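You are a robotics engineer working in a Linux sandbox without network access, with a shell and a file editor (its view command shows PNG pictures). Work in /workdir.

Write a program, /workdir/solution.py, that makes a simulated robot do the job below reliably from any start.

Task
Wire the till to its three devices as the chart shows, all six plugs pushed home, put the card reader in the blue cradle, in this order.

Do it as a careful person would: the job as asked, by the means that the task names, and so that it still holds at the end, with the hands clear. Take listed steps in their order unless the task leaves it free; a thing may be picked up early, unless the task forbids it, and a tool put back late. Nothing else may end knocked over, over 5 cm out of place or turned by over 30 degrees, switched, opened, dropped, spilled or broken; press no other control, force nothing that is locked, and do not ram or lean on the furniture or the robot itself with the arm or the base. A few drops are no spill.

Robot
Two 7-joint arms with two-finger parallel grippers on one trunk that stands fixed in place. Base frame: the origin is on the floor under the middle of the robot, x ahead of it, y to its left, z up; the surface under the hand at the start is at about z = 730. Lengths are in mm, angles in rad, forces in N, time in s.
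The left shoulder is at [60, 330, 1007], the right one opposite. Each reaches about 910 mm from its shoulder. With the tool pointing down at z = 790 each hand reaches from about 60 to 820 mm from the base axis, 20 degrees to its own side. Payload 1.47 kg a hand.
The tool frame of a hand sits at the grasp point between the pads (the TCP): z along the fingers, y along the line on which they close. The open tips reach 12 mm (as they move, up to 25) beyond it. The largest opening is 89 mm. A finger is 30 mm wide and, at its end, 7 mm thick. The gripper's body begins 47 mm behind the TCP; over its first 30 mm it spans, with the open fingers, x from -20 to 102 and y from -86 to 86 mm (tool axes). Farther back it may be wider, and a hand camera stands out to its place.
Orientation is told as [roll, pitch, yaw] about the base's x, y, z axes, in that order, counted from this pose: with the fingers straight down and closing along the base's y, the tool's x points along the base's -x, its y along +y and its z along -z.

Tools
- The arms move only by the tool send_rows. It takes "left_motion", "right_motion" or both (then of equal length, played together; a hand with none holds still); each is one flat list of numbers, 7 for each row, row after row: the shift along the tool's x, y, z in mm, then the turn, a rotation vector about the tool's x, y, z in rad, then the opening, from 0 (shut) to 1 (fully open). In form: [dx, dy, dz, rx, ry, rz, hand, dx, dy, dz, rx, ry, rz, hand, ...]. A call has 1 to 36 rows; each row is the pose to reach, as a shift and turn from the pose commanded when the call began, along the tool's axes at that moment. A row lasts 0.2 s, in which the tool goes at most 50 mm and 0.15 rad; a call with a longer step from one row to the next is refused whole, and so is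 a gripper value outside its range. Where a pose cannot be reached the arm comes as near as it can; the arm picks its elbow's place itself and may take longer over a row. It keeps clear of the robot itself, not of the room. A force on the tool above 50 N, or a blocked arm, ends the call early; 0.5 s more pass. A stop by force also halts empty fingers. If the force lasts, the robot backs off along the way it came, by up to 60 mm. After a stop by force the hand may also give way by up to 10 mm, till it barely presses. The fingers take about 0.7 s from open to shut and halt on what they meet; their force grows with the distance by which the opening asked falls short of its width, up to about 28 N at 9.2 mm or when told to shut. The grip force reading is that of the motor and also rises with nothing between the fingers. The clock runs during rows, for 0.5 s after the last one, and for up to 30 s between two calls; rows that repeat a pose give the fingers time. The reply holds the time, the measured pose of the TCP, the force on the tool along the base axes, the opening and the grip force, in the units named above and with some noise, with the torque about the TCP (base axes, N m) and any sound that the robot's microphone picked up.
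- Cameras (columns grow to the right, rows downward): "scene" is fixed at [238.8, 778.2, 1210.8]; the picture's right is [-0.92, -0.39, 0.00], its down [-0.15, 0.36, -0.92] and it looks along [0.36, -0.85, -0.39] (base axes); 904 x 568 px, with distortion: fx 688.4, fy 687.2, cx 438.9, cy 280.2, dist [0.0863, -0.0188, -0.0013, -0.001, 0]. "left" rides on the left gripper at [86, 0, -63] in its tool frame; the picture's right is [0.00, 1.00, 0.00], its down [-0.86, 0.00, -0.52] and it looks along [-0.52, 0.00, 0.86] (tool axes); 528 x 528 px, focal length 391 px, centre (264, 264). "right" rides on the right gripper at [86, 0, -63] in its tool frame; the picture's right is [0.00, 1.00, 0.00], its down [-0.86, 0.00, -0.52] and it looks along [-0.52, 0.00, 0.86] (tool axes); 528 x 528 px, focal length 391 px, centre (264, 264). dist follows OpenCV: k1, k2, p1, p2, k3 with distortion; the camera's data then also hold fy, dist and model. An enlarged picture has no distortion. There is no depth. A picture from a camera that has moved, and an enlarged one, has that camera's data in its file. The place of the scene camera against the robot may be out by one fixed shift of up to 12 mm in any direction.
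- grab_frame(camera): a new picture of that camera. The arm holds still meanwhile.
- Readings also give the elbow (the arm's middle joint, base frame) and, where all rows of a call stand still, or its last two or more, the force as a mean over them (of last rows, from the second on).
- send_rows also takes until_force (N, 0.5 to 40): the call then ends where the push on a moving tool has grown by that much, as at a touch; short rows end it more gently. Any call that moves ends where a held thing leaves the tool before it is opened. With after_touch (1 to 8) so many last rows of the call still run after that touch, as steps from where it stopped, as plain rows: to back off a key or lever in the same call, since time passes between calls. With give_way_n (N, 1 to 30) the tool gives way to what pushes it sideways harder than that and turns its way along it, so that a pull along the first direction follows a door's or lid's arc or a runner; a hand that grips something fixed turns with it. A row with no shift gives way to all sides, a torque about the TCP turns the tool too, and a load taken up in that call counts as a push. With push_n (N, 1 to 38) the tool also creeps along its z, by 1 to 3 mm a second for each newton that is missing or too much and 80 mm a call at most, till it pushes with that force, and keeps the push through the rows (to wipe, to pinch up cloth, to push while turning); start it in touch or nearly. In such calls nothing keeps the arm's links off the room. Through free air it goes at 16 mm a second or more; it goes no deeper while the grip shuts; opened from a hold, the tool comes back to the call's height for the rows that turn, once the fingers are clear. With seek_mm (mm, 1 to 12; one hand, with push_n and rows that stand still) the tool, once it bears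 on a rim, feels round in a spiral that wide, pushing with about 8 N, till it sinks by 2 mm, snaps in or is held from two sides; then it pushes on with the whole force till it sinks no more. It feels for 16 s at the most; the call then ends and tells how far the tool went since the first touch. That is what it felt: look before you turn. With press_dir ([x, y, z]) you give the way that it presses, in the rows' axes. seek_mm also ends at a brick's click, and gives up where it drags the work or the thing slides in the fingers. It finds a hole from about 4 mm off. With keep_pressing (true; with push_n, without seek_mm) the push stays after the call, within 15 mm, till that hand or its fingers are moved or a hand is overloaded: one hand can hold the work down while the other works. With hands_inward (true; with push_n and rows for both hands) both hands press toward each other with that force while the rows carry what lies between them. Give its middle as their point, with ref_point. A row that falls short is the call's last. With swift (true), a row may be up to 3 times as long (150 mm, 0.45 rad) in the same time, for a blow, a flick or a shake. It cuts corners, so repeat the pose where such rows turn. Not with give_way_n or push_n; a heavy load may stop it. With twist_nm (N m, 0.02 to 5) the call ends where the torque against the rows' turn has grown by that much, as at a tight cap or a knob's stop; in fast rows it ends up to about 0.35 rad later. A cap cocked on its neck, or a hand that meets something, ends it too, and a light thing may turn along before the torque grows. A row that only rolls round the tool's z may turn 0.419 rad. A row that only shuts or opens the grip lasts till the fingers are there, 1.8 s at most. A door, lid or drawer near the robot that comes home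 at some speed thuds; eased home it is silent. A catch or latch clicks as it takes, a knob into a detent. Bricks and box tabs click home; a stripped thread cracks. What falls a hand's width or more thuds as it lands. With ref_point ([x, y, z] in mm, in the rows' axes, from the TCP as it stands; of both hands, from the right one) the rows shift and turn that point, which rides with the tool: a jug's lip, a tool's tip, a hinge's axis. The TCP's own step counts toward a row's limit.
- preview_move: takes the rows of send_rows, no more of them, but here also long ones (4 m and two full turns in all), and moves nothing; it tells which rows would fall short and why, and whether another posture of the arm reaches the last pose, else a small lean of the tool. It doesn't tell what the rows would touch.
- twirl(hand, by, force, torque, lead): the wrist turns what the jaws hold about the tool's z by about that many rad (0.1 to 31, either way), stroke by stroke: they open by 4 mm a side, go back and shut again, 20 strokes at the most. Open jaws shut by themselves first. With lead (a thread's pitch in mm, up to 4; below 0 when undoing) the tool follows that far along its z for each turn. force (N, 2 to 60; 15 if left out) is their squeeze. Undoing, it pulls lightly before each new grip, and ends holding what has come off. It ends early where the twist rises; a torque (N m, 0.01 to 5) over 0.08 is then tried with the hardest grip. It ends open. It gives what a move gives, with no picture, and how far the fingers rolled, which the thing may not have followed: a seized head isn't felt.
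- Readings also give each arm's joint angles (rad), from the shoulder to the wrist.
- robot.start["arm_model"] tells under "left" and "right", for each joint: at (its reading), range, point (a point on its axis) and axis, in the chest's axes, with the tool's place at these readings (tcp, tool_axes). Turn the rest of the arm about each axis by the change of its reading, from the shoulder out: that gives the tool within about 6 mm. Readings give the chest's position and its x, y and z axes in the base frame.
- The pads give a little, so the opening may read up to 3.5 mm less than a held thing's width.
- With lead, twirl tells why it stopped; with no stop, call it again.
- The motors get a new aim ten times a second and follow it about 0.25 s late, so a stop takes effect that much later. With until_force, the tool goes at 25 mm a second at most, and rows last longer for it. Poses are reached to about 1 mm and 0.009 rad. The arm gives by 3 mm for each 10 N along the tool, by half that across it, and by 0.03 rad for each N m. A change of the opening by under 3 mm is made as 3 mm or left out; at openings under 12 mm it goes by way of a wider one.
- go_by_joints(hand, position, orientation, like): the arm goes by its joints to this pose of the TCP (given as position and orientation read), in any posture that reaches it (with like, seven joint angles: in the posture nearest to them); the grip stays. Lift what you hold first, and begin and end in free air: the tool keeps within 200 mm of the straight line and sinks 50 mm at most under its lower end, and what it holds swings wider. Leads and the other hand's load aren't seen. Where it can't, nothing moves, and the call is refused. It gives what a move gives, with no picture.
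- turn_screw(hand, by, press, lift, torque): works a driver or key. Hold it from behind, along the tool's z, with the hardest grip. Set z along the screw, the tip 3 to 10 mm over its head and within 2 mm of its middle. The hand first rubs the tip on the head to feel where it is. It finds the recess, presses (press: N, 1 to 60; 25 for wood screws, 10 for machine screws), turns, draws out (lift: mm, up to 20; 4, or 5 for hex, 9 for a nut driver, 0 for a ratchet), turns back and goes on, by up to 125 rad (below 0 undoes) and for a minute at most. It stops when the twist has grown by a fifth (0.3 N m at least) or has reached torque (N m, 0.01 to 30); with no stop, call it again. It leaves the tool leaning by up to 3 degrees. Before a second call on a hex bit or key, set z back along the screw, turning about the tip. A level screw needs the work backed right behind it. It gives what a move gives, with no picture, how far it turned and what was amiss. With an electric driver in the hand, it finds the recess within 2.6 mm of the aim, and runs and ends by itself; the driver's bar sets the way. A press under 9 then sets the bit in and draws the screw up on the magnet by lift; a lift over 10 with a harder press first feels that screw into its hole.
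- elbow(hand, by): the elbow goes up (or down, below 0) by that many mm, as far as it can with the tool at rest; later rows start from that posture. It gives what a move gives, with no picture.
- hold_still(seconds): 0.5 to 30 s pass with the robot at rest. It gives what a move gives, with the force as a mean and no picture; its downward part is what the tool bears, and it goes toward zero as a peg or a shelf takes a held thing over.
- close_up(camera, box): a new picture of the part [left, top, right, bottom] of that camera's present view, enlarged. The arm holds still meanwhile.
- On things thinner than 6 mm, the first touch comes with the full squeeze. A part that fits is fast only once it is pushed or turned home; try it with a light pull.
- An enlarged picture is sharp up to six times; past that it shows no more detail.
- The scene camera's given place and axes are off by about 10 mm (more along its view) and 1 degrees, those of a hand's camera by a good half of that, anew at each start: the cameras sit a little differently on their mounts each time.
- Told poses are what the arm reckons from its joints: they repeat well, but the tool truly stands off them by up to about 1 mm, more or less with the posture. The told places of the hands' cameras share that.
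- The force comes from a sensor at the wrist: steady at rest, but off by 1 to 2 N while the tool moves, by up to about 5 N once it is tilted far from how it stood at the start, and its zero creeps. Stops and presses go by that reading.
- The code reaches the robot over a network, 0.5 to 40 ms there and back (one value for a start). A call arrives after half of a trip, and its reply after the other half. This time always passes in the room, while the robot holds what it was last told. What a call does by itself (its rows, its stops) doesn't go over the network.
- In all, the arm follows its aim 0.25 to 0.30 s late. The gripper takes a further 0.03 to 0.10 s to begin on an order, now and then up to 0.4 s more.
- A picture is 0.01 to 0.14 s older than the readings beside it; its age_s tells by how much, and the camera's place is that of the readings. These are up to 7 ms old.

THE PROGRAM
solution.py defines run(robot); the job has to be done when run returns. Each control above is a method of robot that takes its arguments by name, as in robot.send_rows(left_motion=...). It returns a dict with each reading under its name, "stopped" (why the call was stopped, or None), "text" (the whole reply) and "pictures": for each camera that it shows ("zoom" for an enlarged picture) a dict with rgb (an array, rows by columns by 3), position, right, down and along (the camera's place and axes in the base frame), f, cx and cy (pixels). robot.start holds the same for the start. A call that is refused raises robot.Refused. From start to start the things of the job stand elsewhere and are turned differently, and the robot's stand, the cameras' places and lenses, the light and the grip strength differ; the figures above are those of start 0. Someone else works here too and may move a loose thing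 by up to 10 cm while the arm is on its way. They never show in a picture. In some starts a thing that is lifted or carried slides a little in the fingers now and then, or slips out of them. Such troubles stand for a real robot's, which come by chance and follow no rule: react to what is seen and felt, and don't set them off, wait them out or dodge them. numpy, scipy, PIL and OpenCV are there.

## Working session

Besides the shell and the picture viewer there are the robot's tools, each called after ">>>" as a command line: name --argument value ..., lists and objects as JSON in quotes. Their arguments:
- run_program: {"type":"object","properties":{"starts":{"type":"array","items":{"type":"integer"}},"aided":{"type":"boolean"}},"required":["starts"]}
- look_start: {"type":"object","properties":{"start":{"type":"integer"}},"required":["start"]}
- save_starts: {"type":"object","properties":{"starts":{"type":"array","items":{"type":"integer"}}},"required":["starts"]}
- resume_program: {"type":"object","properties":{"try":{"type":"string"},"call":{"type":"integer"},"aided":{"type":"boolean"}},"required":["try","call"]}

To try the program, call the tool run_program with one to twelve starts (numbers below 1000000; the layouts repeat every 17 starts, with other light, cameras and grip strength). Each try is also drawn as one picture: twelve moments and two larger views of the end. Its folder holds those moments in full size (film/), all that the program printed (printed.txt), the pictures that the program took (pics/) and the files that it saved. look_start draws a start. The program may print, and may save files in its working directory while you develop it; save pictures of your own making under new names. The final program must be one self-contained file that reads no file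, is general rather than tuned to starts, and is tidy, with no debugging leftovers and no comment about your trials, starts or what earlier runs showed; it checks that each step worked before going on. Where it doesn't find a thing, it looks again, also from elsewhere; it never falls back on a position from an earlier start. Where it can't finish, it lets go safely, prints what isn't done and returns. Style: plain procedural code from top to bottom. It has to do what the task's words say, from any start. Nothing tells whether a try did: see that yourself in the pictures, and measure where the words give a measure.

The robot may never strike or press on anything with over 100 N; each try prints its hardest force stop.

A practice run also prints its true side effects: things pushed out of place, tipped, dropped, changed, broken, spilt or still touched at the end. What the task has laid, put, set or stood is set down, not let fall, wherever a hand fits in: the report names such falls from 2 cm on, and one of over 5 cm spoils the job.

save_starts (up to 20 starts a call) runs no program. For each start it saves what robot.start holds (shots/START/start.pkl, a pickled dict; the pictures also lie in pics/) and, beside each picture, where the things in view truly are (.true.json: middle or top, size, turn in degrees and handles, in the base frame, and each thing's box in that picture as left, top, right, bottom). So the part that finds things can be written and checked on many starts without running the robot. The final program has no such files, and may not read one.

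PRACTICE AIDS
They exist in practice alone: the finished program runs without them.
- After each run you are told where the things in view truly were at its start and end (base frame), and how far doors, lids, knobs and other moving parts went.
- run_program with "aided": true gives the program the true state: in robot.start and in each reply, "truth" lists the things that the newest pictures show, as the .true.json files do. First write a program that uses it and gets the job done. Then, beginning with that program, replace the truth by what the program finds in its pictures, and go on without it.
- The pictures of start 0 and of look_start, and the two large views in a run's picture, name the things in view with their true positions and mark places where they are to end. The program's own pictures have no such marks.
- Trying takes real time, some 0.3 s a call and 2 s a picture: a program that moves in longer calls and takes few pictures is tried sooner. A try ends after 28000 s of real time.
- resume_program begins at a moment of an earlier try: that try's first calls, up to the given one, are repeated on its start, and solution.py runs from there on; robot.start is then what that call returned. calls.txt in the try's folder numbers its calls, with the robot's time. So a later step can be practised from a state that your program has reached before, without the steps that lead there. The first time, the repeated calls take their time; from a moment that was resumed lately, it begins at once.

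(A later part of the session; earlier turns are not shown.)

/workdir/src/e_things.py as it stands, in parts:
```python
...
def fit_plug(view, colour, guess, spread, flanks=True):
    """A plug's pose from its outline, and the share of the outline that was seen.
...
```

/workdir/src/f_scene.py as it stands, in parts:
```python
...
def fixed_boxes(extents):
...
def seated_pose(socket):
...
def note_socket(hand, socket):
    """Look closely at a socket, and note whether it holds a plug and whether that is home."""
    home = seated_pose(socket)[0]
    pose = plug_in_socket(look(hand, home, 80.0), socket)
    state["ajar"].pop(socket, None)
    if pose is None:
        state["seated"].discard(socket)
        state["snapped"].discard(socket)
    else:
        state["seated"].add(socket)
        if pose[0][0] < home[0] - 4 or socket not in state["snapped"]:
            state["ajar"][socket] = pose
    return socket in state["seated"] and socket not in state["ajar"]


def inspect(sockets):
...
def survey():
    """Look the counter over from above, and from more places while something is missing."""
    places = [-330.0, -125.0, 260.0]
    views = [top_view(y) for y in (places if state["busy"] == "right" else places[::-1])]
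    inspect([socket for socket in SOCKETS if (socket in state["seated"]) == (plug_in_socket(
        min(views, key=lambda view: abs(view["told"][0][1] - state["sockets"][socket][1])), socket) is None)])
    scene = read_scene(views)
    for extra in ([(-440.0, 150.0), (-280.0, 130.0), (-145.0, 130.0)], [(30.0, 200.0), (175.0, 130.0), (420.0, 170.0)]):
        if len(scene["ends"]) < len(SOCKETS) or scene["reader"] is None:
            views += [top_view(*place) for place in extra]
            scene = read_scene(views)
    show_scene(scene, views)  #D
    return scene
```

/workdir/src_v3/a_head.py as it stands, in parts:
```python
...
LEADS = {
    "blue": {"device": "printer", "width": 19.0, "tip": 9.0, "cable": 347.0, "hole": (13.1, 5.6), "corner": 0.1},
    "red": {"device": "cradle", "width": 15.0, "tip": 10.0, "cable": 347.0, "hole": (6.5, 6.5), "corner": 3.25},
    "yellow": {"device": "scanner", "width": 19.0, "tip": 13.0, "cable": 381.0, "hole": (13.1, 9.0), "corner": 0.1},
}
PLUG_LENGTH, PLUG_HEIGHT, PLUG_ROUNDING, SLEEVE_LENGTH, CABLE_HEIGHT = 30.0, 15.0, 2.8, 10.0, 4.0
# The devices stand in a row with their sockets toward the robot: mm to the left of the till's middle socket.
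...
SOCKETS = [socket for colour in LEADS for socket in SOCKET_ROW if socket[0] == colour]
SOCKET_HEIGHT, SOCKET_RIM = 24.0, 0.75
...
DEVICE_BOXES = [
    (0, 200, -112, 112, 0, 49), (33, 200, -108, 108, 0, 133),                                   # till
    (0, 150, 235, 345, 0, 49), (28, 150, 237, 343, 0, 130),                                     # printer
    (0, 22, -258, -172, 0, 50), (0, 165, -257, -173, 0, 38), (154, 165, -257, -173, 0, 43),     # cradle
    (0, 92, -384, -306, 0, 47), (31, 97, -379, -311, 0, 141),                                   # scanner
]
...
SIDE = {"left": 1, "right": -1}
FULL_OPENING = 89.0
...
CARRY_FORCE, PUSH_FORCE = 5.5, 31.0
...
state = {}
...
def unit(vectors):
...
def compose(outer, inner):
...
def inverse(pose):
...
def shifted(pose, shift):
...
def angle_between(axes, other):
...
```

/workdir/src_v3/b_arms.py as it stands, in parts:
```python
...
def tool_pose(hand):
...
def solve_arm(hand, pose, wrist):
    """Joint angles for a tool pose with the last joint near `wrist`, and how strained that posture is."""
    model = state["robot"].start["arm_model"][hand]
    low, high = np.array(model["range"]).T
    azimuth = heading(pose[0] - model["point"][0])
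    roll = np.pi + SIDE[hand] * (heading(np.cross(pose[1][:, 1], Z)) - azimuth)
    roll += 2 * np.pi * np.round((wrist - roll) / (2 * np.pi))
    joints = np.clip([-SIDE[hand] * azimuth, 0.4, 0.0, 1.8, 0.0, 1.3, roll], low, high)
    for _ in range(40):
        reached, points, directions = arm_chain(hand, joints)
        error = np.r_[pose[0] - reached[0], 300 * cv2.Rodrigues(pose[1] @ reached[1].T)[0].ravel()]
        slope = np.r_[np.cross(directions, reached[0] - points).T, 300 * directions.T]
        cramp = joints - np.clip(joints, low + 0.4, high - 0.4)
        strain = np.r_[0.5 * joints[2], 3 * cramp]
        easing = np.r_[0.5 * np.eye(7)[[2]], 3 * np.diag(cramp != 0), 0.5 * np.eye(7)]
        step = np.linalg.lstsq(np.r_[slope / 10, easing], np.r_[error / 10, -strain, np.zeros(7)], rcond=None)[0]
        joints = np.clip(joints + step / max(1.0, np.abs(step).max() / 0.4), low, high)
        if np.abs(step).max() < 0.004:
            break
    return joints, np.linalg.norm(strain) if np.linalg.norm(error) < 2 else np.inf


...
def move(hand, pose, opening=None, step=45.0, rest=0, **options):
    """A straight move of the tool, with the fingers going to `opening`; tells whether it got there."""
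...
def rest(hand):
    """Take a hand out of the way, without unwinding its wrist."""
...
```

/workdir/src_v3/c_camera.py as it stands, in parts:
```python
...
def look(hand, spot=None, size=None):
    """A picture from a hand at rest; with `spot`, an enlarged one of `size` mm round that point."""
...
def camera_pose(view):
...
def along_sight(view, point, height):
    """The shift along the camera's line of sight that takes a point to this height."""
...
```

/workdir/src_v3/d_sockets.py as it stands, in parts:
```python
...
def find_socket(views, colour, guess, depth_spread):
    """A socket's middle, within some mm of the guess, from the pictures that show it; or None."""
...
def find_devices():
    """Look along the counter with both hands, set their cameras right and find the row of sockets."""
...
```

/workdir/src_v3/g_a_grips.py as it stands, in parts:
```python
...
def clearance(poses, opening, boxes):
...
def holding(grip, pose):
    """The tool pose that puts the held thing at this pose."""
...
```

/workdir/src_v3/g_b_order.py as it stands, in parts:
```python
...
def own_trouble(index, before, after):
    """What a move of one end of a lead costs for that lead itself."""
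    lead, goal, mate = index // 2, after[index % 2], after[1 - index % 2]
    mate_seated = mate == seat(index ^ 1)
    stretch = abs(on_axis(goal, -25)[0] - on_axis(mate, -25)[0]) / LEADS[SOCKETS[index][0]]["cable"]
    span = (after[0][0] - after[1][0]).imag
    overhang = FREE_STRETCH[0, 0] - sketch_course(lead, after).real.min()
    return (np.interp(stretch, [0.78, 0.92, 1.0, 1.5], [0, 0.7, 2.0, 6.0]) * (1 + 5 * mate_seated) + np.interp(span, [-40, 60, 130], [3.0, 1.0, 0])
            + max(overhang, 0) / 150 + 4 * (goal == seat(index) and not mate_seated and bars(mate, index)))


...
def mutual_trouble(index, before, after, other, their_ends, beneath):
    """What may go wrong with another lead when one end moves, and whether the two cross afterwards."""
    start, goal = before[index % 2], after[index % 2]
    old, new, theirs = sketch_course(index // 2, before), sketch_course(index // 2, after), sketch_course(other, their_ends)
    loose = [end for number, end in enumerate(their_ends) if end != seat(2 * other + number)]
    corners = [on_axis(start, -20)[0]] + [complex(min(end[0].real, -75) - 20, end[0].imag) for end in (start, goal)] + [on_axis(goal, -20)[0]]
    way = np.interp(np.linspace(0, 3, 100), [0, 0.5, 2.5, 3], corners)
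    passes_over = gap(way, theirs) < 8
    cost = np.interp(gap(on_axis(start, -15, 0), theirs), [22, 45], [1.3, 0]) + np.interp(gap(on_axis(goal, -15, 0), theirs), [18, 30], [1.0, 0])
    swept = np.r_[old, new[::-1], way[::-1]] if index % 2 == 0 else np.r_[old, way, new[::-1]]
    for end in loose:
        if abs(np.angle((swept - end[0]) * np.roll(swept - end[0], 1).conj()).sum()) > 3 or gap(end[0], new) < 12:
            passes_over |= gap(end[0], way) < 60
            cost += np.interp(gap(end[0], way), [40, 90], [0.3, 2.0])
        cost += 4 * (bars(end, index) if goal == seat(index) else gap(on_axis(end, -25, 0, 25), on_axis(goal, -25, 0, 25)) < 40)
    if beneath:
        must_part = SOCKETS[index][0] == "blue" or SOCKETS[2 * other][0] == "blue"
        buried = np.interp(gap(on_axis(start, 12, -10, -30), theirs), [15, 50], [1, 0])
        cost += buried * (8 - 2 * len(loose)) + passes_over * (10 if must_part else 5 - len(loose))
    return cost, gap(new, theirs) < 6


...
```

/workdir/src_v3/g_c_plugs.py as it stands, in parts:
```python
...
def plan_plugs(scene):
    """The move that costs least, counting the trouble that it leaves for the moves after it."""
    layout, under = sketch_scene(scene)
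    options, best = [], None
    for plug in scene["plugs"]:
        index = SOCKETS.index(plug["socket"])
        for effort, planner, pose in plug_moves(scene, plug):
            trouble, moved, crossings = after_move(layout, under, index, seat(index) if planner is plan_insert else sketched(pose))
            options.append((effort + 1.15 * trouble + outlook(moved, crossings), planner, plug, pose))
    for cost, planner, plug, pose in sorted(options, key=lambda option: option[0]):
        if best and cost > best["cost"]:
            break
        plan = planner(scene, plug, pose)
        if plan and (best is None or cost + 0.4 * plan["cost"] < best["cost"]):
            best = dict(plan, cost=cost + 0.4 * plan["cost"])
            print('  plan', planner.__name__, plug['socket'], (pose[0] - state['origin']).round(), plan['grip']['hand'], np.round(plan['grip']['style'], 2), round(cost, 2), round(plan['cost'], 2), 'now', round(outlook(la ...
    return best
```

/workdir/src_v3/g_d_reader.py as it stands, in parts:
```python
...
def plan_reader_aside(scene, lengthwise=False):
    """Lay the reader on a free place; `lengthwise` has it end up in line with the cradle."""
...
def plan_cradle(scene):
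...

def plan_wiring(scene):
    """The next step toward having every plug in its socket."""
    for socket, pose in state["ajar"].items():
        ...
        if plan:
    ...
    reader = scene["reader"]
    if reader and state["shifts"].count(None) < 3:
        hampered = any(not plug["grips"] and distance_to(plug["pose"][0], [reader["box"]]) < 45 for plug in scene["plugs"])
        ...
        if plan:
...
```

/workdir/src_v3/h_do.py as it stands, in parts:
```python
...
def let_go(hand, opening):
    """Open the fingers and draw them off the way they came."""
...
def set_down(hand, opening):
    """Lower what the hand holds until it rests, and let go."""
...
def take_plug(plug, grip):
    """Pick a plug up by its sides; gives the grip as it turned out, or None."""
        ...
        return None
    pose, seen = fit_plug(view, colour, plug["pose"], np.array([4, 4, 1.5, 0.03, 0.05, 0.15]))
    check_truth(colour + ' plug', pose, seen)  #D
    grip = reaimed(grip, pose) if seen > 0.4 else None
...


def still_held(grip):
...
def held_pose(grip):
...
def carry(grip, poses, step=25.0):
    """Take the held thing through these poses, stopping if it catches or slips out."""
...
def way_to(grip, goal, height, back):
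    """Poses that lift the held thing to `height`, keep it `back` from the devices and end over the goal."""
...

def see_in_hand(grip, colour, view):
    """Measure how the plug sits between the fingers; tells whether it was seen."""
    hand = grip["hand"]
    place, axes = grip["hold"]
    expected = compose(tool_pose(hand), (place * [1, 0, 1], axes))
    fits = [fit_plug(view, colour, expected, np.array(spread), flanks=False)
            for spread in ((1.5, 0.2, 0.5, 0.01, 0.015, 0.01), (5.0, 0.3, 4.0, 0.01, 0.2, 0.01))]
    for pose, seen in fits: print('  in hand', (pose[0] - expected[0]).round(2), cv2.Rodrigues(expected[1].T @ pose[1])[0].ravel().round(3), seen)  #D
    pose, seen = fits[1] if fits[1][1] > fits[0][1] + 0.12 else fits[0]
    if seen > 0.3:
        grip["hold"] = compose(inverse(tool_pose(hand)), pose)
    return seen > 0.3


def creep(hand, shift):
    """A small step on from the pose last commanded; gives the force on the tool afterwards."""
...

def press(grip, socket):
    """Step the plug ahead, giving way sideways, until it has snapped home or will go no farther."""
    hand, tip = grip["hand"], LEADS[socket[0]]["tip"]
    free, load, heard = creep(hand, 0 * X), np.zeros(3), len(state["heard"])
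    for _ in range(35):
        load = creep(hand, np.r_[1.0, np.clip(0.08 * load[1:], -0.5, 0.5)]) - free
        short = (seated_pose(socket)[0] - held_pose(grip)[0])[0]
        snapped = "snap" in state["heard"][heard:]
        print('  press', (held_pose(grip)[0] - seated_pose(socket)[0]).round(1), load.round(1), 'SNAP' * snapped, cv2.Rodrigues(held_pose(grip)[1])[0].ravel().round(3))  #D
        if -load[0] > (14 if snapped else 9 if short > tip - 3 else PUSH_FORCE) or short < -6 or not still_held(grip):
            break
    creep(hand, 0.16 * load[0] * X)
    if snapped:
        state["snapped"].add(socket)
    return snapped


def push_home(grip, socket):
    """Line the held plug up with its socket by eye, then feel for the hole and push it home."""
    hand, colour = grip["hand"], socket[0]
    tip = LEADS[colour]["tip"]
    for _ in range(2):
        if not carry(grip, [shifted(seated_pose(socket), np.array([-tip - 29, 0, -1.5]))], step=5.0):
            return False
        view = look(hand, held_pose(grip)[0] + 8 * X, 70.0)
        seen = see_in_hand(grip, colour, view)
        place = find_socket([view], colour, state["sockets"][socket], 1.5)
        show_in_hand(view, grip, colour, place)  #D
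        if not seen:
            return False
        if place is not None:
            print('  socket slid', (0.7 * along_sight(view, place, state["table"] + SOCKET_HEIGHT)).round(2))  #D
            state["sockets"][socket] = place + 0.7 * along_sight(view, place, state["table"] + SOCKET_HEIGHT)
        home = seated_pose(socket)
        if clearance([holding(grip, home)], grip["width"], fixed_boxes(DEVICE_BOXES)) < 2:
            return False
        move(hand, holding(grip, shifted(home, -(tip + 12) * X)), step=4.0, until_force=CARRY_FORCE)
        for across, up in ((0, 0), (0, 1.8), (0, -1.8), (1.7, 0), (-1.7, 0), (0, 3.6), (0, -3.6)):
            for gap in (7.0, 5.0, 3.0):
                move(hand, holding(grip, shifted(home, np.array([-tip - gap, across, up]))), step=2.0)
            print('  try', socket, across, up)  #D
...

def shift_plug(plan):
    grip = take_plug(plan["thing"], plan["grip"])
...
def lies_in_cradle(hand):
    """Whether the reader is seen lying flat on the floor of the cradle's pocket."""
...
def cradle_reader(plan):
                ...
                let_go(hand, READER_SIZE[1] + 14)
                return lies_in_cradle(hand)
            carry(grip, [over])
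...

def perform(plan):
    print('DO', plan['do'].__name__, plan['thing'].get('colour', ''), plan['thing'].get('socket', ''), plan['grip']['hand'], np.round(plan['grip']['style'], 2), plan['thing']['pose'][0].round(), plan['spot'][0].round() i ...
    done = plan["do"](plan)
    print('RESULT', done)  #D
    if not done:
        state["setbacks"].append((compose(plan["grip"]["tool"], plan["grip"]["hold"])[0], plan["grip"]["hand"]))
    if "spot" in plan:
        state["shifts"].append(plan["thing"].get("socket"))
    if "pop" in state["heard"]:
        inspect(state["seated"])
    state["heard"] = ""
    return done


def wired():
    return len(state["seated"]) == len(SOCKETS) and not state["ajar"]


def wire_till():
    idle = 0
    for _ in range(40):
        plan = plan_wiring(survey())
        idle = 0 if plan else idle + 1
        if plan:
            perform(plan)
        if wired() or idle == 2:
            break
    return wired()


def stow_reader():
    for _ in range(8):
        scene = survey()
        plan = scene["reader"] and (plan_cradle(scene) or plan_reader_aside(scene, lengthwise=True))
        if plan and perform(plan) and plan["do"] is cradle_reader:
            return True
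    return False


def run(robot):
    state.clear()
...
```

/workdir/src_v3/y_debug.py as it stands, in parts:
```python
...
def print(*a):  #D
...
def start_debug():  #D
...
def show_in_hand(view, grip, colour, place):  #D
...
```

```bash
cd /workdir && grep -n -E "^DO|try|press|in hand|socket slid|seated\?|RESULT|width" runs/010_start7/log.txt | awk '/DO insert_plug blue \(.blue., .till/{c++} c>=1' | sed -n 1,50p | cut -c1-110; grep -n -B3 -A25 "DO insert_plug blue ('blue', 'till')" runs/010_start9/log.txt | sed -n 1,32p | cut -c1-250
```

```text
644:DO insert_plug blue ('blue', 'till') right [-7.    1.2   0.17  0.  ] [611. 147. 739.]  call 478
657:  width 18.9
661:  in hand [-0.85  0.14 -0.5 ] [-0.     0.006 -0.005] 0.45
662:  in hand [ 0.43  0.1  -1.43] [ 0.002 -0.02  -0.004] 0.5
667:  socket slid [-1.11  0.03  0.5 ]
672:  try ('blue', 'till') 0 0
675:  press [-10.8   0.9   0.4] [ 0.2 -0.1 -0.2]  [ 0.003 -0.003 -0.002]
677:  press [-9.7  0.7  0.3] [ 0.1 -0.2 -0.1]  [ 0.003 -0.005 -0.002]
679:  press [-9.   0.3  0.3] [0. 0. 0.]  [ 0.003 -0.003 -0.002]
681:  press [-7.9  1.2  0.3] [-0.3 -0.1  0.3]  [ 0.003 -0.003 -0.002]
683:  press [-7.7  1.1  0.6] [-2.   0.3  0. ]  [ 0.003 -0.002 -0.   ]
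685:  press [-7.7  1.1  0.6] [-5.4 -0.7  1.3]  [ 0.003 -0.    -0.   ]
687:  press [-7.7  1.1  0.7] [-7.8 -1.4  2.1]  [ 0.003  0.002 -0.   ]
689:  press [-7.7  1.6  0. ] [-10.2  -2.5   2.7]  [ 0.002  0.005 -0.   ]
695:  try ('blue', 'till') 0 1.8
698:  press [-10.7  -0.6   1.6] [0.1 0.  0.2]  [ 0.003 -0.004 -0.002]
700:  press [-9.7 -0.1  1.6] [0.  0.1 0.2]  [ 0.003 -0.005 -0.002]
702:  press [-8.4 -0.3  1.7] [ 0.  -0.1  0.1]  [ 0.003 -0.005 -0.002]
704:  press [-7.5 -0.7  1.3] [ 0.  -0.1  0.1]  [ 0.003 -0.004 -0.002]
706:  press [-7.7  0.2  0.2] [-1.6 -0.1 -1.7]  [ 0.002 -0.    -0.   ]
708:  press [-6.5  0.2  0.1] [-3.3 -0.7 -1. ]  [ 0.002  0.002 -0.001]
710:  press [-6.4  0.1  0. ] [-4.  -0.5 -0.5]  [ 0.001  0.004 -0.001]
712:  press [-6.  -0.  -0.1] [-5.4 -0.8  0.1]  [ 0.001  0.005 -0.001]
714:  press [-5.6 -0.1  0. ] [-7.3 -2.   0.4]  [-0.     0.007 -0.003]
716:  press [-5.4 -0.2  0.3] [-9.4 -2.9  1.1]  [-0.002  0.009 -0.003]
718:  press [-4.1 -0.3  0.4] [-9.4 -2.5  1.2]  [-0.002  0.009 -0.003]
720:  press [-4.1 -0.3  0.4] [-9.4 -2.5  1.1]  [-0.002  0.009 -0.003]
722:  press [-3.6 -0.3  0.4] [-11.4  -3.2   1.9]  [-0.002  0.011 -0.003]
724:  press [-3.6 -0.4  0.2] [-12.6  -3.    1.6]  [-0.002  0.014 -0.002]
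726:  press [-3.2 -0.4  0.2] [-14.1  -3.4   2. ]  [-0.002  0.016 -0.001]
728:  press [-2.8 -0.3  0.2] [-16.4  -4.    2.3]  [-0.002  0.018 -0.003]
730:  press [ 0.2 -0.8  0.3] [-8.1  0.3 -1.5] SNAP [0.001 0.012 0.001]
732:  press [ 0.9 -0.5  0.2] [-10.4  -1.    0. ] SNAP [ 0.002  0.013 -0.   ]
734:  press [ 1.  -0.4  0.2] [-14.2  -2.1   1.4] SNAP [-0.     0.014 -0.002]
739:  seated? ('blue', 'till') [ 1.88 -0.36 -0.62] [0.009 0.021 0.003] 1.0
740:RESULT True
750:  seated? ('blue', 'printer') [ 2.22  0.17 -0.16] [0.023 0.022 0.02 ] 0.95
751:  seated? ('blue', 'till') [ 3.9   0.11 -0.12] [-0.001  0.025  0.003] 0.95
752:  seated? ('red', 'till') [ 1.38 -1.02 -0.38] [0.043 0.016 0.031] 0.85
753:  seated? ('red', 'cradle') [ 1.71 -1.32  0.05] [-0.028  0.015 -0.003] 0.95
754:  seated? ('yellow', 'till') [ 1.69 -0.78 -0.22] [0.054 0.008 0.025] 0.95
755:  seated? ('yellow', 'scanner') [ 2.46 -0.95 -0.21] [-0.032  0.013 -0.005] 0.95
760:DO cradle_reader   right [ 0.   11.49  0.33  0.  ] [ 559. -470.  745.]  call 553
774:  reader in hand [ 0.3  0.1 -0.3] [ 0.    -0.005 -0.   ] 0.44
777:  reader in hand [ 0.4 -0.1 -0.1] [-0.001  0.001 -0.003] 0.38
790:RESULT True
631-SCENE 3 [('b', -68, 331, 9, 23, 1.89), ('b', 2, 167, 9, 20, 1.92)]
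632-  saved d12_scene real 938
633-  plan plan_insert ('blue', 'till') [-15.  75.  24.] left [-7.    1.2   0.17  0.  ] 0.15 0.45 now 0.0 {(1, 2)}
634:DO insert_plug blue ('blue', 'till') left [-7.    1.2   0.17  0.  ] [658. 318. 738.]  call 442
635-   515 l go_b [579.2, 308.7, 955.8] [0.003, -0.168, 0.344] F[-0.3, 0.2, 0.3] w88.9 j3,7 -0.084,-2.686   
636-   517 l send [632.9, 309.3, 848.4] [0.001, -0.169, 0.353] F[-0.2, 0.2, 0.0] w88.9 j3,7 -0.073,-2.681   
637-  truth blue plug [ 2.6  1.1 -2.4] 0.1 [660.0, 316.0, 737.0] 90 0.95
638-  reaim [ 5.3 -1.1  0. ] 0.054
639-   519 l send [641.8, 309.1, 823.5] [-0.003, -0.169, 0.4] F[-0.2, 0.3, 0.3] w36.7 j3,7 -0.077,-2.632   
640-   520 l send [648.0, 309.6, 794.7] [-0.003, -0.169, 0.4] F[-0.3, 0.3, 0.6] w36.7 j3,7 -0.07,-2.63   
641-   522 l send [651.7, 313.5, 766.1] [0.002, -0.176, 0.407] F[-0.3, 0.1, 0.1] w36.7 j3,7 -0.075,-2.615 {'until_force': 4.0}  
642-   522 l send [652.3, 312.6, 763.7] [-0.004, -0.167, 0.408] F[-0.4, 1.3, 1.3] w36.7 j3,7 -0.066,-2.621 {'until_force': 4.0}  
643-   524 l send [652.1, 312.9, 763.4] [-0.004, -0.166, 0.408] F[-0.8, 1.5, 0.7] w36.7 j3,7 -0.065,-2.621 {'until_force': 3.0} stopped in row 3 (left hand): the force on the tool changed by as much as was asked; the commanded pose now li 
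644-  touch True 737.4
645-   524 l send [652.0, 312.2, 765.8] [-0.002, -0.167, 0.406] F[-0.4, 0.3, 0.2] w36.7 j3,7 -0.065,-2.62   
646-   525 l send [652.1, 312.7, 765.6] [-0.002, -0.167, 0.408] F[-0.5, 0.2, 0.2] w36.7 j3,7 -0.066,-2.62   
647-   526 l send [649.2, 310.5, 785.4] [-0.002, -0.167, 0.406] F[-0.4, 0.1, 0.0] w36.7 j3,7 -0.063,-2.616 {'until_force': 8.0}  
648-   527 l send [641.6, 308.1, 835.1] [-0.002, -0.167, 0.408] F[-0.2, 0.1, 0.1] w36.7 j3,7 -0.054,-2.613   
649-RESULT False
650-   529 l send [580.4, 307.6, 956.3] [-0.002, -0.169, 0.4] F[-0.3, 0.3, 0.2] w88.9 j3,7 -0.035,-2.621   
651-   532 l go_b [485.5, 410.7, 1048.6] [-0.002, 0.0, 0.002] F[-0.5, 0.0, 0.1] w88.9 j3,7 -0.75,-2.33   
652-   532 l send [485.4, 410.8, 1048.7] [-0.002, -0.002, 0.002] F[-0.3, 0.2, 0.0] w88.9 j3,7 -0.75,-2.332   
653-   537 l go_b [485.5, 26.2, 1049.1] [0.003, -0.003, -0.002] F[-0.2, 0.1, 0.2] w88.9 j3,7 0.026,-2.517   
654-   539 l send [485.5, 26.1, 1048.2] [-0.002, 0.004, -0.002] F[-0.2, 0.1, -0.1] w88.9 j3,7 0.026,-2.522   
655-   542 l go_b [321.3, 519.3, 1060.2] [0.002, -0.002, 1.026] F[-0.5, 0.0, 0.2] w88.9 j3,7 -0.182,-2.644   
656-   544 l send [318.9, 520.6, 1060.1] [0.001, -0.001, 1.035] F[-0.4, 0.1, 0.2] w88.9 j3,7 -0.183,-2.639   
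657-   546 r go_b [486.3, -178.0, 1048.6] [0.0, 0.0, 0.002] F[0.2, -0.2, 0.5] w88.6 j3,7 -0.356,-2.772   
658-   546 r send [485.4, -180.5, 1048.8] [0.003, 0.0, -0.002] F[0.3, -0.3, 0.4] w88.6 j3,7 -0.356,-2.773   
659-  seated? ('red', 'till') [ 1.29 -0.35 -0.31] [0.037 0.021 0.035] 0.8
--
766-SCENE 3 [('b', 4, 166, 8, 20, 1.91)]
767-  saved d15_scene real 1208
```

```bash
cd /workdir && grep -n -E "^SCENE|^DO|truth|touch" runs/010_start9/log.txt | sed -n 30,60p | cut -c1-170; python mont.py 010_start9 scene 12,13
```

```text
631:SCENE 3 [('b', -68, 331, 9, 23, 1.89), ('b', 2, 167, 9, 20, 1.92)]
634:DO insert_plug blue ('blue', 'till') left [-7.    1.2   0.17  0.  ] [658. 318. 738.]  call 442
637:  truth blue plug [ 2.6  1.1 -2.4] 0.1 [660.0, 316.0, 737.0] 90 0.95
644:  touch True 737.4
665:SCENE 3 [('b', -68, 331, 9, 23, 1.87), ('b', 3, 167, 9, 20, 1.92)]
669:DO insert_plug blue ('blue', 'printer') left [-7.    1.2   0.17  0.  ] [587. 482. 738.]  call 470
674:  truth blue plug [ 1.5  1.5 -3.1] 0.2 [589.0, 481.0, 737.0] 90 1.0
681:  touch True 730.3
693:  truth blue plug [-1.1 -0.6 -1.2] -0.8 [604.0, 441.0, 751.0] 90 0
766:SCENE 3 [('b', 4, 166, 8, 20, 1.91)]
769:DO insert_plug blue ('blue', 'till') left [-7.    1.2   0.17  0.  ] [660. 317. 737.]  call 536
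774:  truth blue plug [ 2.9  1.2 -3.1] 0.3 [660.0, 316.0, 737.0] 90 0.95
781:  touch True 732.5
793:  truth blue plug [ 0.7 -0.3 -1.4] 0.2 [601.0, 227.0, 751.0] 90 0
871:SCENE 3 []
873:DO cradle_reader   right [ 0.   11.49  0.17  0.  ] [ 480. -304.  744.]  call 604
876:  truth card reader [-1.9  1.2  0.1] 0.4 [482.0, -304.0, 744.0] 0 0.51
```

View /workdir/m.jpg

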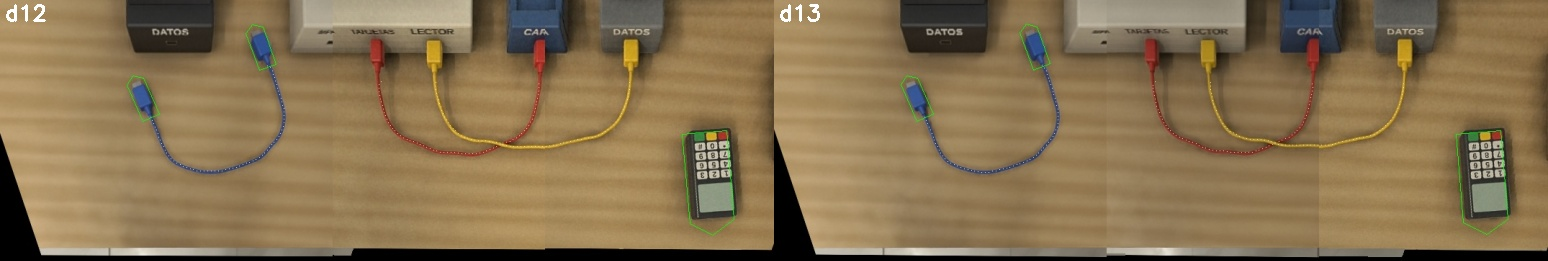

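```bash
cd /workdir && python - <<'EOF'
def sub(p,a,b,n=1):
    s=open(p).read(); assert s.count(a)>=1,(p,a); open(p,'w').write(s.replace(a,b)) 
sub('src/a_head.py','30.0, 15.0, 2.8, 10.0, 4.0','30.0, 15.0, 3.3, 10.0, 4.0')
# reach
sub('src/b_arms.py','''    return joints, np.linalg.norm(strain) if np.linalg.norm(error) < 2 else np.inf''',
'''    stretch = 2.5 * max(1.05 - joints[3], 0.0)
    return joints, np.linalg.norm(strain) + stretch if np.linalg.norm(error) < 2 else np.inf''')
p='src/h_do.py'
sub(p,'''    pose, seen = fit_plug(view, colour, plug["pose"], np.array([4, 4, 1.5, 0.03, 0.05, 0.15]))
''','''    pose, seen = fit_plug(view, colour, plug["pose"], np.diag([4, 4, 0.2, 0.03, 0.05, 0.15]))
    if plug["socket"] in state["ajar"]:
        pose = pose[0], plug["pose"][1]
''')
s=open(p).read()
a=s.index('def see_in_hand'); b=s.index('def creep')
s=s[:a]+'''def see_in_hand(grip, colour, view):
    """Measure how the plug has slid or tipped between the fingers; tells whether it was seen."""
    tool, (place, axes) = tool_pose(grip["hand"]), grip["hold"]
    expected = compose(tool, (place * [1, 0, 1], axes))
    sight = unit((expected[0] - camera_pose(view)[0]) @ expected[1])
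    spread = np.diag([0.0, 0.3, 0.0, 0.01, 0.2, 0.01])
    spread[:3, 0], spread[:3, 2] = 5.0 * np.cross(sight, Y), 0.2 * sight
    pose, seen = fit_plug(view, colour, expected, spread, flanks=False)
    print('  in hand', (pose[0] - expected[0]).round(2), cv2.Rodrigues(expected[1].T @ pose[1])[0].ravel().round(3), seen)  #D
    if seen > 0.25:
        grip["hold"] = compose(inverse(tool), pose if angle_between(pose[1], expected[1]) > 0.045 else (pose[0], expected[1]))
    return seen > 0.25


'''+s[b:]
a=s.index('def press('); b=s.index('def shift_plug')
s=s[:a]+'''def press(grip, socket):
    """Step the plug ahead, giving way sideways, until it has snapped home or will go no farther.

    Tells whether it is in the hole at all, and not just bearing on the face beside it.
    """
    hand, home = grip["hand"], seated_pose(socket)[0]
    free, load, heard, touch = creep(hand, 0 * X), np.zeros(3), len(state["heard"]), np.inf
    for _ in range(40):
        load = creep(hand, np.r_[1.0, np.clip(0.12 * load[1:], -0.5, 0.5)]) - free
        depth = (held_pose(grip)[0] - home)[0]
        touch = min(touch, depth) if -load[0] > 2 else np.inf if -load[0] < 1 else touch
        snapped = "snap" in state["heard"][heard:]
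        entered = snapped or socket in state["ajar"] or depth - touch > 2
        print('  press', (held_pose(grip)[0] - home).round(1), load.round(1), 'SNAP' * snapped, cv2.Rodrigues(held_pose(grip)[1])[0].ravel().round(3))  #D
        if -load[0] > (14 if snapped else PUSH_FORCE if entered else 11.5) or depth > 9 or not still_held(grip):
            break
    creep(hand, 0.16 * load[0] * X)
    if snapped:
        state["snapped"].add(socket)
    return entered


def line_up(grip, socket):
    """Hold the plug before its socket and measure both in one picture; tells whether the push can follow."""
    hand, colour = grip["hand"], socket[0]
    if not carry(grip, [shifted(seated_pose(socket), np.array([-LEADS[colour]["tip"] - 29, 0, -1.5]))], step=5.0):
        return False
    view = look(hand, held_pose(grip)[0] + 8 * X, 70.0)
    seen = see_in_hand(grip, colour, view)
    place = find_socket([view], colour, state["sockets"][socket], 1.5)
    show_in_hand(view, grip, colour, place)  #D
    if place is not None:
        print('  socket slid', (0.7 * along_sight(view, place, state["table"] + SOCKET_HEIGHT)).round(2))  #D
        state["sockets"][socket] = place + 0.7 * along_sight(view, place, state["table"] + SOCKET_HEIGHT)
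        state["origin"][0] += 0.4 * (state["sockets"][socket] - state["origin"])[0]
    return seen and clearance([holding(grip, seated_pose(socket))], grip["width"], fixed_boxes(DEVICE_BOXES)) > 2


def push_home(grip, socket):
    """Feel for the hole round where it was seen and push the plug in; tells whether it went in."""
    hand, tip, home = grip["hand"], LEADS[socket[0]]["tip"], seated_pose(socket)
    move(hand, holding(grip, shifted(home, -(tip + 12) * X)), step=4.0, until_force=CARRY_FORCE)
    for across, up in ((0, 0), (0, 0), (0, 1.8), (0, -1.8), (1.7, 0), (-1.7, 0), (0, 3.6), (0, -3.6)):
        for gap in (7.0, 5.0, 3.0):
            move(hand, holding(grip, shifted(home, np.array([-tip - gap, across, up]))), step=2.0)
        print('  try', socket, across, up)  #D
        if press(grip, socket):
            return True
        # The face tells how far ahead the plug really is; a picture's error lies along the line of sight.
        error = (held_pose(grip)[0] - home[0])[0] + tip - 1
        grip["hold"] = compose(inverse(tool_pose(hand)), shifted(held_pose(grip), np.clip(error, -6, 6) * np.array([-1, 0, 0.5])))
        print('  face error', round(error, 1))  #D
        move(hand, shifted(tool_pose(hand), -7 * X), step=2.0, until_force=25.0)
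        if not still_held(grip):
            break
    return False


def leave_in_socket(grip, socket):
    let_go(grip["hand"], grip["width"] + 16)
    return note_socket(grip["hand"], socket)


def insert_plug(plan):
    socket = plan["thing"]["socket"]
    grip = take_plug(plan["thing"], plan["grip"])
    if grip is None:
        return False
    if socket in state["ajar"]:
        press(grip, socket)
        if socket in state["snapped"]:
            return leave_in_socket(grip, socket)
        if not move(grip["hand"], holding(grip, shifted(seated_pose(socket), -40 * X)), step=2.0, until_force=25.0):
            return leave_in_socket(grip, socket)
        state["seated"].discard(socket)
        del state["ajar"][socket]
    if carry(grip, way_to(grip, shifted(seated_pose(socket), -60 * X), 48.0, 75.0)) and line_up(grip, socket) and push_home(grip, socket):
        return leave_in_socket(grip, socket)
    if still_held(grip) and held_pose(grip)[0][0] > state["origin"][0] - 100:
        carry(grip, [shifted(held_pose(grip), (state["origin"][0] - 110 - held_pose(grip)[0][0]) * X)])
    set_down(grip["hand"], grip["opening"])
    return False


'''+s[b:]
open(p,'w').write(s)
sub('src/f_scene.py','''        if pose[0][0] < home[0] - 4 or socket not in state["snapped"]:
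            state["ajar"][socket] = pose''','''        if pose[0][0] < home[0] - 4:
            state["snapped"].discard(socket)
        if socket not in state["snapped"]:
            state["ajar"][socket] = np.r_[pose[0][0], home[1:]], np.eye(3)''')
EOF
cat t3.py; cat t2.py
```

```text
from tlib import *
S=pickle.load(open('scenes.pkl','rb'))
col=[(60,90,255),(230,40,40),(240,210,40)]
def draw(layout,txt):
    im=np.full((125,290,3),110,'u1'); f=lambda z:np.c_[(440-np.atleast_1d(z).imag)/3,(70-np.atleast_1d(z).real)/3].round().astype('i4')
    cv2.polylines(im,[f(np.array([-500j,500j]))],0,(0,0,0)); cv2.polylines(im,[f(np.array([-265-500j,-265+500j]))],0,(0,0,0))
    for i in range(6): cv2.circle(im,tuple(f(seat(i)[0]+25)[0].tolist()),2,col[i//2],-1)
    for l in range(3):
        cv2.polylines(im,[f(sketch_course(l,layout[2*l:2*l+2]))],0,col[l],1)
        for e in layout[2*l:2*l+2]: cv2.polylines(im,[f(on_axis(e,-15,15))],0,col[l],5)
    cv2.putText(im,txt,(3,12),0,.42,(255,255,255)); im[:,0]=0; return im
rows=[]
for s in map(int,sys.argv[1].split(',')):
    sc,st=S[s]; state.clear(); state.update(st); layout,under=sketch_scene(sc); t=time.time(); ims=[draw(layout,f'{s}')]; line=f'{s}: out {outlook(layout,under):.1f} |'; n=[0]*6
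    for step in range(12):
        C=[]
        for i in range(6):
            if layout[i]==seat(i): continue
            stuck=layout[i][0].real>25 and layout[i][0].imag<260
            if not stuck:
                c,m,u=after_move(layout,under,i,seat(i)); C.append((1.1*c+outlook(m,u)+.1*(i<2),i,'seat',c,m,u))
            for x in (-100,-150,-195):
                for y in np.arange(-450,500,30):
                    d=abs(complex(x,y)-layout[i][0])
                    if 35<d<330:
                        c,m,u=after_move(layout,under,i,(complex(x,y),1+0j)); C.append((1+1.1*c+outlook(m,u)+d/1000+.5*n[i]-1.5*stuck,i,f'({x},{y})',c,m,u))
        if not C: break
        _,i,k,c,layout,under=min(C,key=lambda c:c[0]); name='BBRRYY'[i]+'12'[i%2]; n[i]+=1
        line+=f' {name}{k if k!="seat" else ""}'+(f'[{c:.1f}]' if c>.05 else ''); ims.append(draw(layout,f'{name} {k} {c:.1f}'))
    print(line, '  t',round(time.time()-t,1)); rows.append((ims+[ims[0]*0]*9)[:7])
save([i for r in rows for i in r],7,'m.jpg')
from tlib import *
ims=[];S={}
for s in range(17):
    D=first(s); t=time.time(); print('==',s)
    sc=read_scene(D['views']); show_scene(sc,D['views']); print(round(time.time()-t,1),{c:len(v) for c,v in sc['courses'].items()})
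    for so in SOCKETS:
        v=min(D['views'], key=lambda view: abs(view["told"][0][1] - state["sockets"][so][1]))
        if plug_in_socket(v,so) is not None: print('FALSE',so)
    for p in sc['plugs']: p.pop('view')
    S[s]=(sc,{k:v for k,v in state.items() if k!='robot'})
    im=np.ascontiguousarray(state['im'][60:,130:]); im=cv2.resize(im,None,fx=0.62,fy=0.62,interpolation=cv2.INTER_AREA); cv2.putText(im,str(s),(5,20),0,0.7,(255,255,255),2); ims.append(im)
pickle.dump(S,open('scenes.pkl','wb')); save(ims,3,'m.jpg')
```

```bash
cd /workdir && sed -i 's/1\.1\*c+outlook/K*c+outlook/g; s/^rows=\[\]/rows=[]; K=float(sys.argv[2])/' t3.py && (python t3.py 0,1,2,3,4,5,6,7,8,9,10,11,12,13,14,15,16 1.15 > o1.txt & python t3.py 0,1,2,3,4,5,6,7,8,9,10,11,12,13,14,15,16 2.5 > o2.txt; wait); cat o1.txt; echo; cat o2.txt
```

```text
0: out 11.7 | Y2(-195,-90)[0.5] R1(-100,-120)[0.1] R2[0.5] R1 Y2(-195,-210)[0.7] Y1[0.6] Y2 B1 B2   t 4.7
1: out 15.5 | Y2(-150,30) R1[0.4] R2 B1[0.8] Y1[3.1] Y2 B2   t 3.4
2: out 9.3 | R1(-195,-60)[0.2] B1[0.4] B2 Y1[2.6] Y2 R1 R2   t 3.4
3: out 11.3 | Y2(-195,-180)[1.6] R1(-100,-30) R2 R1 Y1[0.6] Y2 B2[0.4] B1   t 4.3
4: out 25.9 | Y1(-195,180)[0.9] Y2(-195,-150)[0.6] R2(-100,-300)[1.2] R1[0.6] R2 B2 B1[0.8] Y1[1.3] Y2   t 5.2
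5: out 14.8 | Y2(-195,-300)[0.5] B2(-100,150) Y1 R1[0.6] R2 Y2 B1 B2   t 4.1
6: out 8.6 | Y2(-195,-330)[2.1] R1(-100,-90) R2[0.1] R1 Y1[0.2] Y2 B2[0.2] B1   t 4.3
7: out 12.5 | Y2(-195,-150)[0.4] R1[0.7] R2 Y1[1.1] B2(-100,150)[0.1] Y2 B1 B2   t 3.6
8: out 8.5 | Y2(-195,-180)[0.2] B1[0.8] R1[2.0] R2 Y1[0.6] Y2 B2   t 3.6
9: out 4.1 | Y2(-150,-240)[0.1] R1(-100,-30) R2[0.3] Y1 Y2 R1 B2 B1   t 4.3
10: out 12.8 | Y2(-195,-210)[0.5] Y1[0.2] R1[0.5] R2(-100,-240) R2 Y2 B1[0.6] B2   t 3.7
11: out 10.7 | R1(-195,-180)[0.5] B2(-100,180) Y2(-100,-150) Y1[0.8] Y2 B1[0.3] B2 R2[1.8] R1   t 4.8
12: out 7.9 | Y1(-100,90) R2(-195,-240)[1.1] R1[0.4] Y1[0.4] Y2 R2 B2[0.5] B1   t 4.3
13: out 10.2 | R1(-195,-60)[1.4] R2[0.1] Y2(-100,-270)[0.2] Y1 R1 Y2 B1 B2   t 4.1
14: out 6.1 | Y2(-195,-150)[0.2] B2(-100,150) B1 R1[2.3] R2 Y1[1.1] Y2 B2   t 4.4
15: out 5.9 | R1(-195,-60)[0.1] Y2(-100,-120)[0.4] R2[0.1] Y1[2.6] B2(-100,210) Y2 R1 B2 B1   t 4.6
16: out 15.4 | Y2(-195,-240)[0.2] Y1[0.2] B2(-100,150)[0.1] B1 B2 R2(-195,-360)[0.2] R2[1.6] R1[0.4] Y2   t 4.0

0: out 11.7 | Y2(-195,-90)[0.5] R1(-100,-120)[0.1] R2[0.5] R1 Y2(-195,-180)[0.4] B1 B2(-150,60)[0.1] Y1[1.2] Y2 B2   t 4.8
1: out 15.5 | Y2(-150,30) R1[0.4] R2 B2(-150,210)[0.1] B1(-100,450) B1[0.8] Y2(-100,-120)[0.4] Y1(-100,150) Y1(-150,150) Y1[1.3] B2 Y2[0.5]   t 4.6
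2: out 9.3 | R1(-195,-60)[0.2] Y1(-150,0)[0.1] B2(-100,150) B1 B2 R2(-150,-330)[0.1] Y2(-100,-270) R2[0.1] R1[0.3] Y1[0.2] Y2   t 5.8
3: out 11.3 | R1(-195,-120)[0.2] Y1(-100,30)[0.1] B2[0.4] B1 R2[0.7] Y2(-100,-90)[0.3] Y2(-100,-330)[1.1] Y1 Y2 R1   t 4.6
4: out 25.9 | Y1(-195,180)[0.9] Y2(-195,-150)[0.6] R1(-150,-210) B2 R2(-100,-450) B1[0.8] R2(-150,-450)[0.1] R2(-100,-450) R1(-195,-210)[0.1] R1(-150,-210) R2(-150,-450)[0.1] Y1(-195,120)[0.5]   t 6.3
5: out 14.8 | Y2(-195,-300)[0.5] B2(-100,150) Y1 B1 B2 R1(-150,-60) R2 R1 Y2   t 4.4
6: out 8.6 | Y2(-195,-330)[2.1] R1(-100,-90) R2[0.1] R1 Y1[0.2] Y2 B2[0.2] B1   t 4.3
7: out 12.5 | Y2(-195,-150)[0.4] B1(-100,360)[0.2] R2(-100,-300) R1[0.6] R2 Y1(-100,120)[0.1] B2(-100,180) B1[0.3] Y1[1.1] Y2 B2   t 6.1
8: out 8.5 | Y2(-195,-180)[0.2] B2(-100,150) B1 R2(-150,-240)[0.3] R1[0.1] Y1(-100,90)[0.1] B2(-150,150) R2(-150,-120)[0.4] R2 Y1[0.6] Y2 B2   t 5.5
9: out 4.1 | Y2(-150,-240)[0.1] R1(-100,-30) B2 B1 R2[0.3] Y1 Y2 R1   t 4.3
10: out 12.8 | Y2(-195,-180)[0.3] R2(-100,-270) R1[0.2] R2 B1(-100,330)[0.1] B2 Y1[1.0] Y2 B1   t 4.8
11: out 10.7 | R1(-195,-210)[0.1] B2(-100,180) Y2(-100,-180) B1[0.3] Y1[0.4] Y2 B2 R2(-100,-450)[0.1] R1(-195,-150)[0.6] R2[1.2] R1   t 4.8
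12: out 7.9 | Y1(-100,90) R2(-100,-300) R1(-100,-60) B2(-100,150) B1 R2(-195,-240)[0.3] R1[0.4] Y1[0.4] Y2 R2 B2   t 6.4
13: out 10.2 | R1(-195,-60)[1.4] B1 R2[0.1] Y2(-100,-270)[0.2] Y1 R1 Y2 B2   t 3.8
14: out 6.1 | Y2(-195,-150)[0.2] B2(-100,150) B1 R2(-150,-210)[0.3] R1[0.3] B2(-150,150) R2[1.2] Y2(-150,-240)[0.1] Y1 Y2 B2   t 5.3
15: out 5.9 | R1(-195,-60)[0.1] R2[0.1] Y2(-100,-120)[0.4] B1[0.6] Y2(-150,30) R1 Y2(-100,-120)[0.4] Y1(-100,120)[1.3] B2(-195,150)[0.1] Y1(-100,180) Y1[1.3] B2   t 4.7
16: out 15.4 | Y2(-195,-240)[0.2] B2(-100,150)[0.1] B1 B2 Y1[0.2] R2(-195,-390)[0.1] R2(-150,-330)[0.1] R2(-195,-390)[0.1] R2[1.9] R1[0.4] Y2   t 4.3
```

```bash
cd /workdir && python - <<'EOF'
def sub(p,a,b):
    s=open(p).read(); assert s.count(a)>=1,(p,a); open(p,'w').write(s.replace(a,b)) 
sub('src/g_b_order.py','[40, 90], [0.3, 2.0]','[40, 90], [0.8, 2.0]')
sub('src/g_b_order.py','[-40, 60, 130], [3.0, 1.0, 0]','[-40, 60, 130], [5.0, 1.2, 0]')
sub('src/g_c_plugs.py','1.15 * trouble','1.3 * trouble')
sub('src/f_scene.py','''or scene["reader"] is None:''','''or not (scene["reader"] or state["stowed"]):''')
sub('src/g_d_reader.py','''    if reader and state["shifts"].count(None) < 3:''','''    if reader and not state["stowed"] and state["shifts"].count(None) < 3:''')
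sub('src/g_d_reader.py','''def plan_wiring(scene):''','''def plan_stowing(scene):
    """The next step toward having the reader in its cradle."""
    return scene["reader"] and (plan_cradle(scene) or plan_reader_aside(scene, lengthwise=True))


def plan_wiring(scene):''')
p='src/h_do.py'
sub(p,'''                return lies_in_cradle(hand)''','''                state["stowed"] = lies_in_cradle(hand)
                return state["stowed"]''')
s=open(p).read()
a=s.index('def perform')
s=s[:a]+'''def perform(plan):
    """Carry out a plan, remember a failure, and look at the plugs if one was heard to come out."""
    print('DO', plan['do'].__name__, plan['thing'].get('colour', ''), plan['thing'].get('socket', ''), plan['grip']['hand'], np.round(plan['grip']['style'], 2), plan['thing']['pose'][0].round(), plan['spot'][0].round() if 'spot' in plan else '', 'call', state['calls'])  #D
    done = plan["do"](plan)
    print('RESULT', done)  #D
    if not done:
        state["setbacks"].append((compose(plan["grip"]["tool"], plan["grip"]["hold"])[0], plan["grip"]["hand"]))
    if "spot" in plan:
        state["shifts"].append(plan["thing"].get("socket"))
    if "pop" in state["heard"]:
        inspect(state["seated"])
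    state["heard"] = ""


def not_home():
    return [socket for socket in SOCKETS if socket not in state["seated"] or socket in state["ajar"]]


def work():
    """Look, plan one step and do it, until a last look shows the job done or nothing more can be tried."""
    idle = 0
    for _ in range(45):
        scene = survey()
        if (state["stowed"] and not not_home()) or idle == 2:
            return
        plan = plan_wiring(scene) if not_home() else plan_stowing(scene)
        idle = 0 if plan else idle + 1
        if plan:
            perform(plan)


def run(robot):
    state.clear()
    state.update(robot=robot, reply=robot.start, opening=dict.fromkeys(SIDE, FULL_OPENING), table=730.0, busy="left",
                 camera_fix={}, lens={}, wood={}, seated=set(), snapped=set(), ajar={}, stowed=False, heard="",
                 setbacks=[], shifts=[], load=None)
    start_debug()  #D
    try:
        if find_devices():
            work()
        else:
            print("Not done: the till's sockets were not found.")
    except robot.Refused as refusal:
        print("The robot refused a move:", refusal)
        if state["load"]:
            set_down(state["load"]["hand"], state["load"]["opening"])
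    for hand in SIDE:
        rest(hand)
    for colour, device in not_home():
        print(f"Not done: the {colour} plug is not home in the {device}.")
    if not state["stowed"]:
        print("Not done: the card reader is not in its cradle.")
    elif not not_home():
        print("The till is wired and the card reader lies in its cradle.")
'''
open(p,'w').write(s)
EOF
./build.sh && python t2.py | grep -E "^==|SCENE|FALSE" | cut -c1-220 | paste - - | cut -c1-230; cat t4.py
```

```text
1688 solution.py
== 0	SCENE 3 [('b', -94, 270, 7, 2, 1.94), ('b', -88, 89, 7, 1, 1.94), ('r', -88, -176, 7, -25, 1.9), ('r', -163, -339, 7, -25, 1.89), ('y', -157, 131, 7, 11, 1.95), ('y', -114, -86, 7, 11, 1.95)]
== 1	SCENE 5 [('b', -116, 358, 7, -29, 1.62), ('b', -206, 202, 7, -30, 1.94), ('r', -37, -118, 7, -8, 1.93), ('r', -62, -296, 7, -9, 1.94), ('y', 20, 180, 7, -19, 1.95), ('y', -47, -28, 7, -16, 1.9)]
== 2	SCENE 5 [('b', 27, 369, 7, -5, 1.66), ('b', 4, 189, 7, -9, 1.88), ('r', -85, -38, 7, 6, 1.9), ('r', -63, -217, 7, 4, 1.91), ('y', -150, 65, 7, 20, 1.95), ('y', -72, -140, 7, 21, 1.95)]
== 3	SCENE 5 [('b', -50, 374, 7, 12, 1.94), ('b', -16, 198, 7, 12, 1.93), ('r', 50, -145, 7, -31, 1.91), ('r', -54, -291, 7, -34, 1.9), ('y', -92, 125, 7, 11, 1.95), ('y', -50, -93, 7, 10, 1.95)]
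== 4	SCENE 5 [('b', -156, 240, 7, 33, 1.99), ('b', -59, 89, 7, 32, 1.93), ('r', -50, -248, 7, 15, 1.85), ('r', -1, -421, 7, 15, 1.92), ('y', -37, 171, 7, 0, 1.95), ('y', -37, -50, 7, -1, 1.95)]
== 5	SCENE 5 [('b', -117, 405, 7, 25, 1.92), ('b', -41, 240, 7, 24, 1.91), ('r', -31, -139, 7, -14, 1.92), ('r', -74, -314, 7, -13, 1.93), ('y', -73, 5, 7, -10, 1.95), ('y', -106, -212, 7, -8, 1.94)]
== 6	SCENE 5 [('b', -72, 345, 7, -27, 1.61), ('b', -158, 187, 7, -29, 1.94), ('r', -21, -163, 7, -2, 1.94), ('r', -33, -342, 7, -3, 1.93), ('y', -216, 27, 7, 21, 1.95), ('y', -136, -177, 7, 21, 1.95)]
== 7	SCENE 3 [('b', -44, 423, 7, -1, 1.69), ('b', -47, 242, 7, -1, 1.94), ('r', -44, -139, 7, -2, 1.95), ('r', -48, -319, 7, -1, 1.94), ('y', -127, 168, 7, 16, 1.94), ('y', -66, -44, 7, 17, 1.94)]
== 8	SCENE 5 [('b', -119, 400, 7, 3, 1.67), ('b', -114, 218, 7, 1, 1.93), ('r', -152, -51, 7, 19, 1.95), ('r', -87, -219, 7, 21, 1.95), ('y', -86, 55, 7, -11, 1.95), ('y', -132, -162, 7, -12, 1.95)]
== 9	SCENE 5 [('b', -67, 331, 7, 22, 1.91), ('b', 5, 166, 7, 22, 1.9), ('r', -150, -114, 7, -7, 1.9), ('r', -154, -296, 7, -5, 1.97), ('y', -120, 15, 7, 2, 1.95), ('y', -113, -205, 7, 3, 1.9)]
== 10	SCENE 5 [('b', -129, 384, 7, 10, 1.95), ('b', -101, 205, 7, 8, 1.9), ('r', -75, -139, 7, 37, 1.94), ('r', 34, -283, 7, 36, 1.94), ('y', -168, 122, 7, 21, 2.0), ('y', -90, -84, 7, 21, 1.95)]
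== 11	SCENE 5 [('b', 51, 390, 7, -1, 1.68), ('b', 39, 209, 7, -5, 1.94), ('r', -54, -247, 7, 9, 1.95), ('r', -24, -425, 7, 9, 1.95), ('y', -72, 110, 7, -14, 1.93), ('y', -130, -103, 7, -15, 1.92)]
== 12	SCENE 5 [('b', -13, 378, 7, -2, 1.9), ('b', -27, 196, 7, -6, 1.84), ('r', -68, -163, 7, 3, 1.91), ('r', -56, -341, 7, 6, 1.91), ('y', -120, 23, 7, -12, 1.95), ('y', -166, -191, 7, -12, 1.95)]
== 13	SCENE 5 [('b', -82, 258, 7, -19, 1.87), ('b', -142, 88, 7, -19, 1.88), ('r', -127, -122, 7, 22, 1.95), ('r', -61, -289, 7, 22, 1.95), ('y', -60, 51, 7, 27, 1.94), ('y', 43, -144, 7, 24, 1.91)]
== 14	SCENE 5 [('b', -43, 405, 7, -3, 1.61), ('b', -58, 224, 7, -6, 1.87), ('r', -123, -33, 7, 15, 1.91), ('r', -82, -208, 7, 14, 1.93), ('y', -41, 52, 7, 22, 1.95), ('y', 43, -152, 7, 22, 1.93)]
== 15	SCENE 5 [('b', -63, 344, 7, 38, 1.93), ('b', 50, 203, 7, 36, 1.92), ('r', -87, -140, 7, -2, 1.9), ('r', -89, -319, 7, 0, 1.95), ('y', -17, 180, 7, -40, 1.94), ('y', -139, -5, 7, -36, 1.89)]
== 16	SCENE 5 [('b', -34, 413, 7, -10, 1.63), ('b', -68, 236, 7, -11, 1.93), ('r', -121, -129, 7, 7, 1.93), ('r', -93, -305, 7, 6, 1.96), ('y', -102, 13, 7, 0, 1.95), ('y', -112, -207, 7, -1, 1.95)]
from tlib import *
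S=pickle.load(open('scenes.pkl','rb'))
class R: start=pickle.load(open('/workdir/shots/0/start.pkl','rb'))
for s in map(int,sys.argv[1].split(',')):
    sc,st=S[s]; state.clear(); state.update(st); state['robot']=R; t=time.time(); print('==',s)
    p=plan_wiring(sc)
    print('->',p['do'].__name__,p['thing'].get('socket'),p['grip']['hand'],np.round(p['grip']['style'],2),(p['spot'][0]-state['origin']).round() if 'spot' in p else '',round(heading(p['spot'][1][:,0]),2) if 'spot' in p else '',[len(q['grips']) for q in sc['plugs']],round(time.time()-t,1))
```

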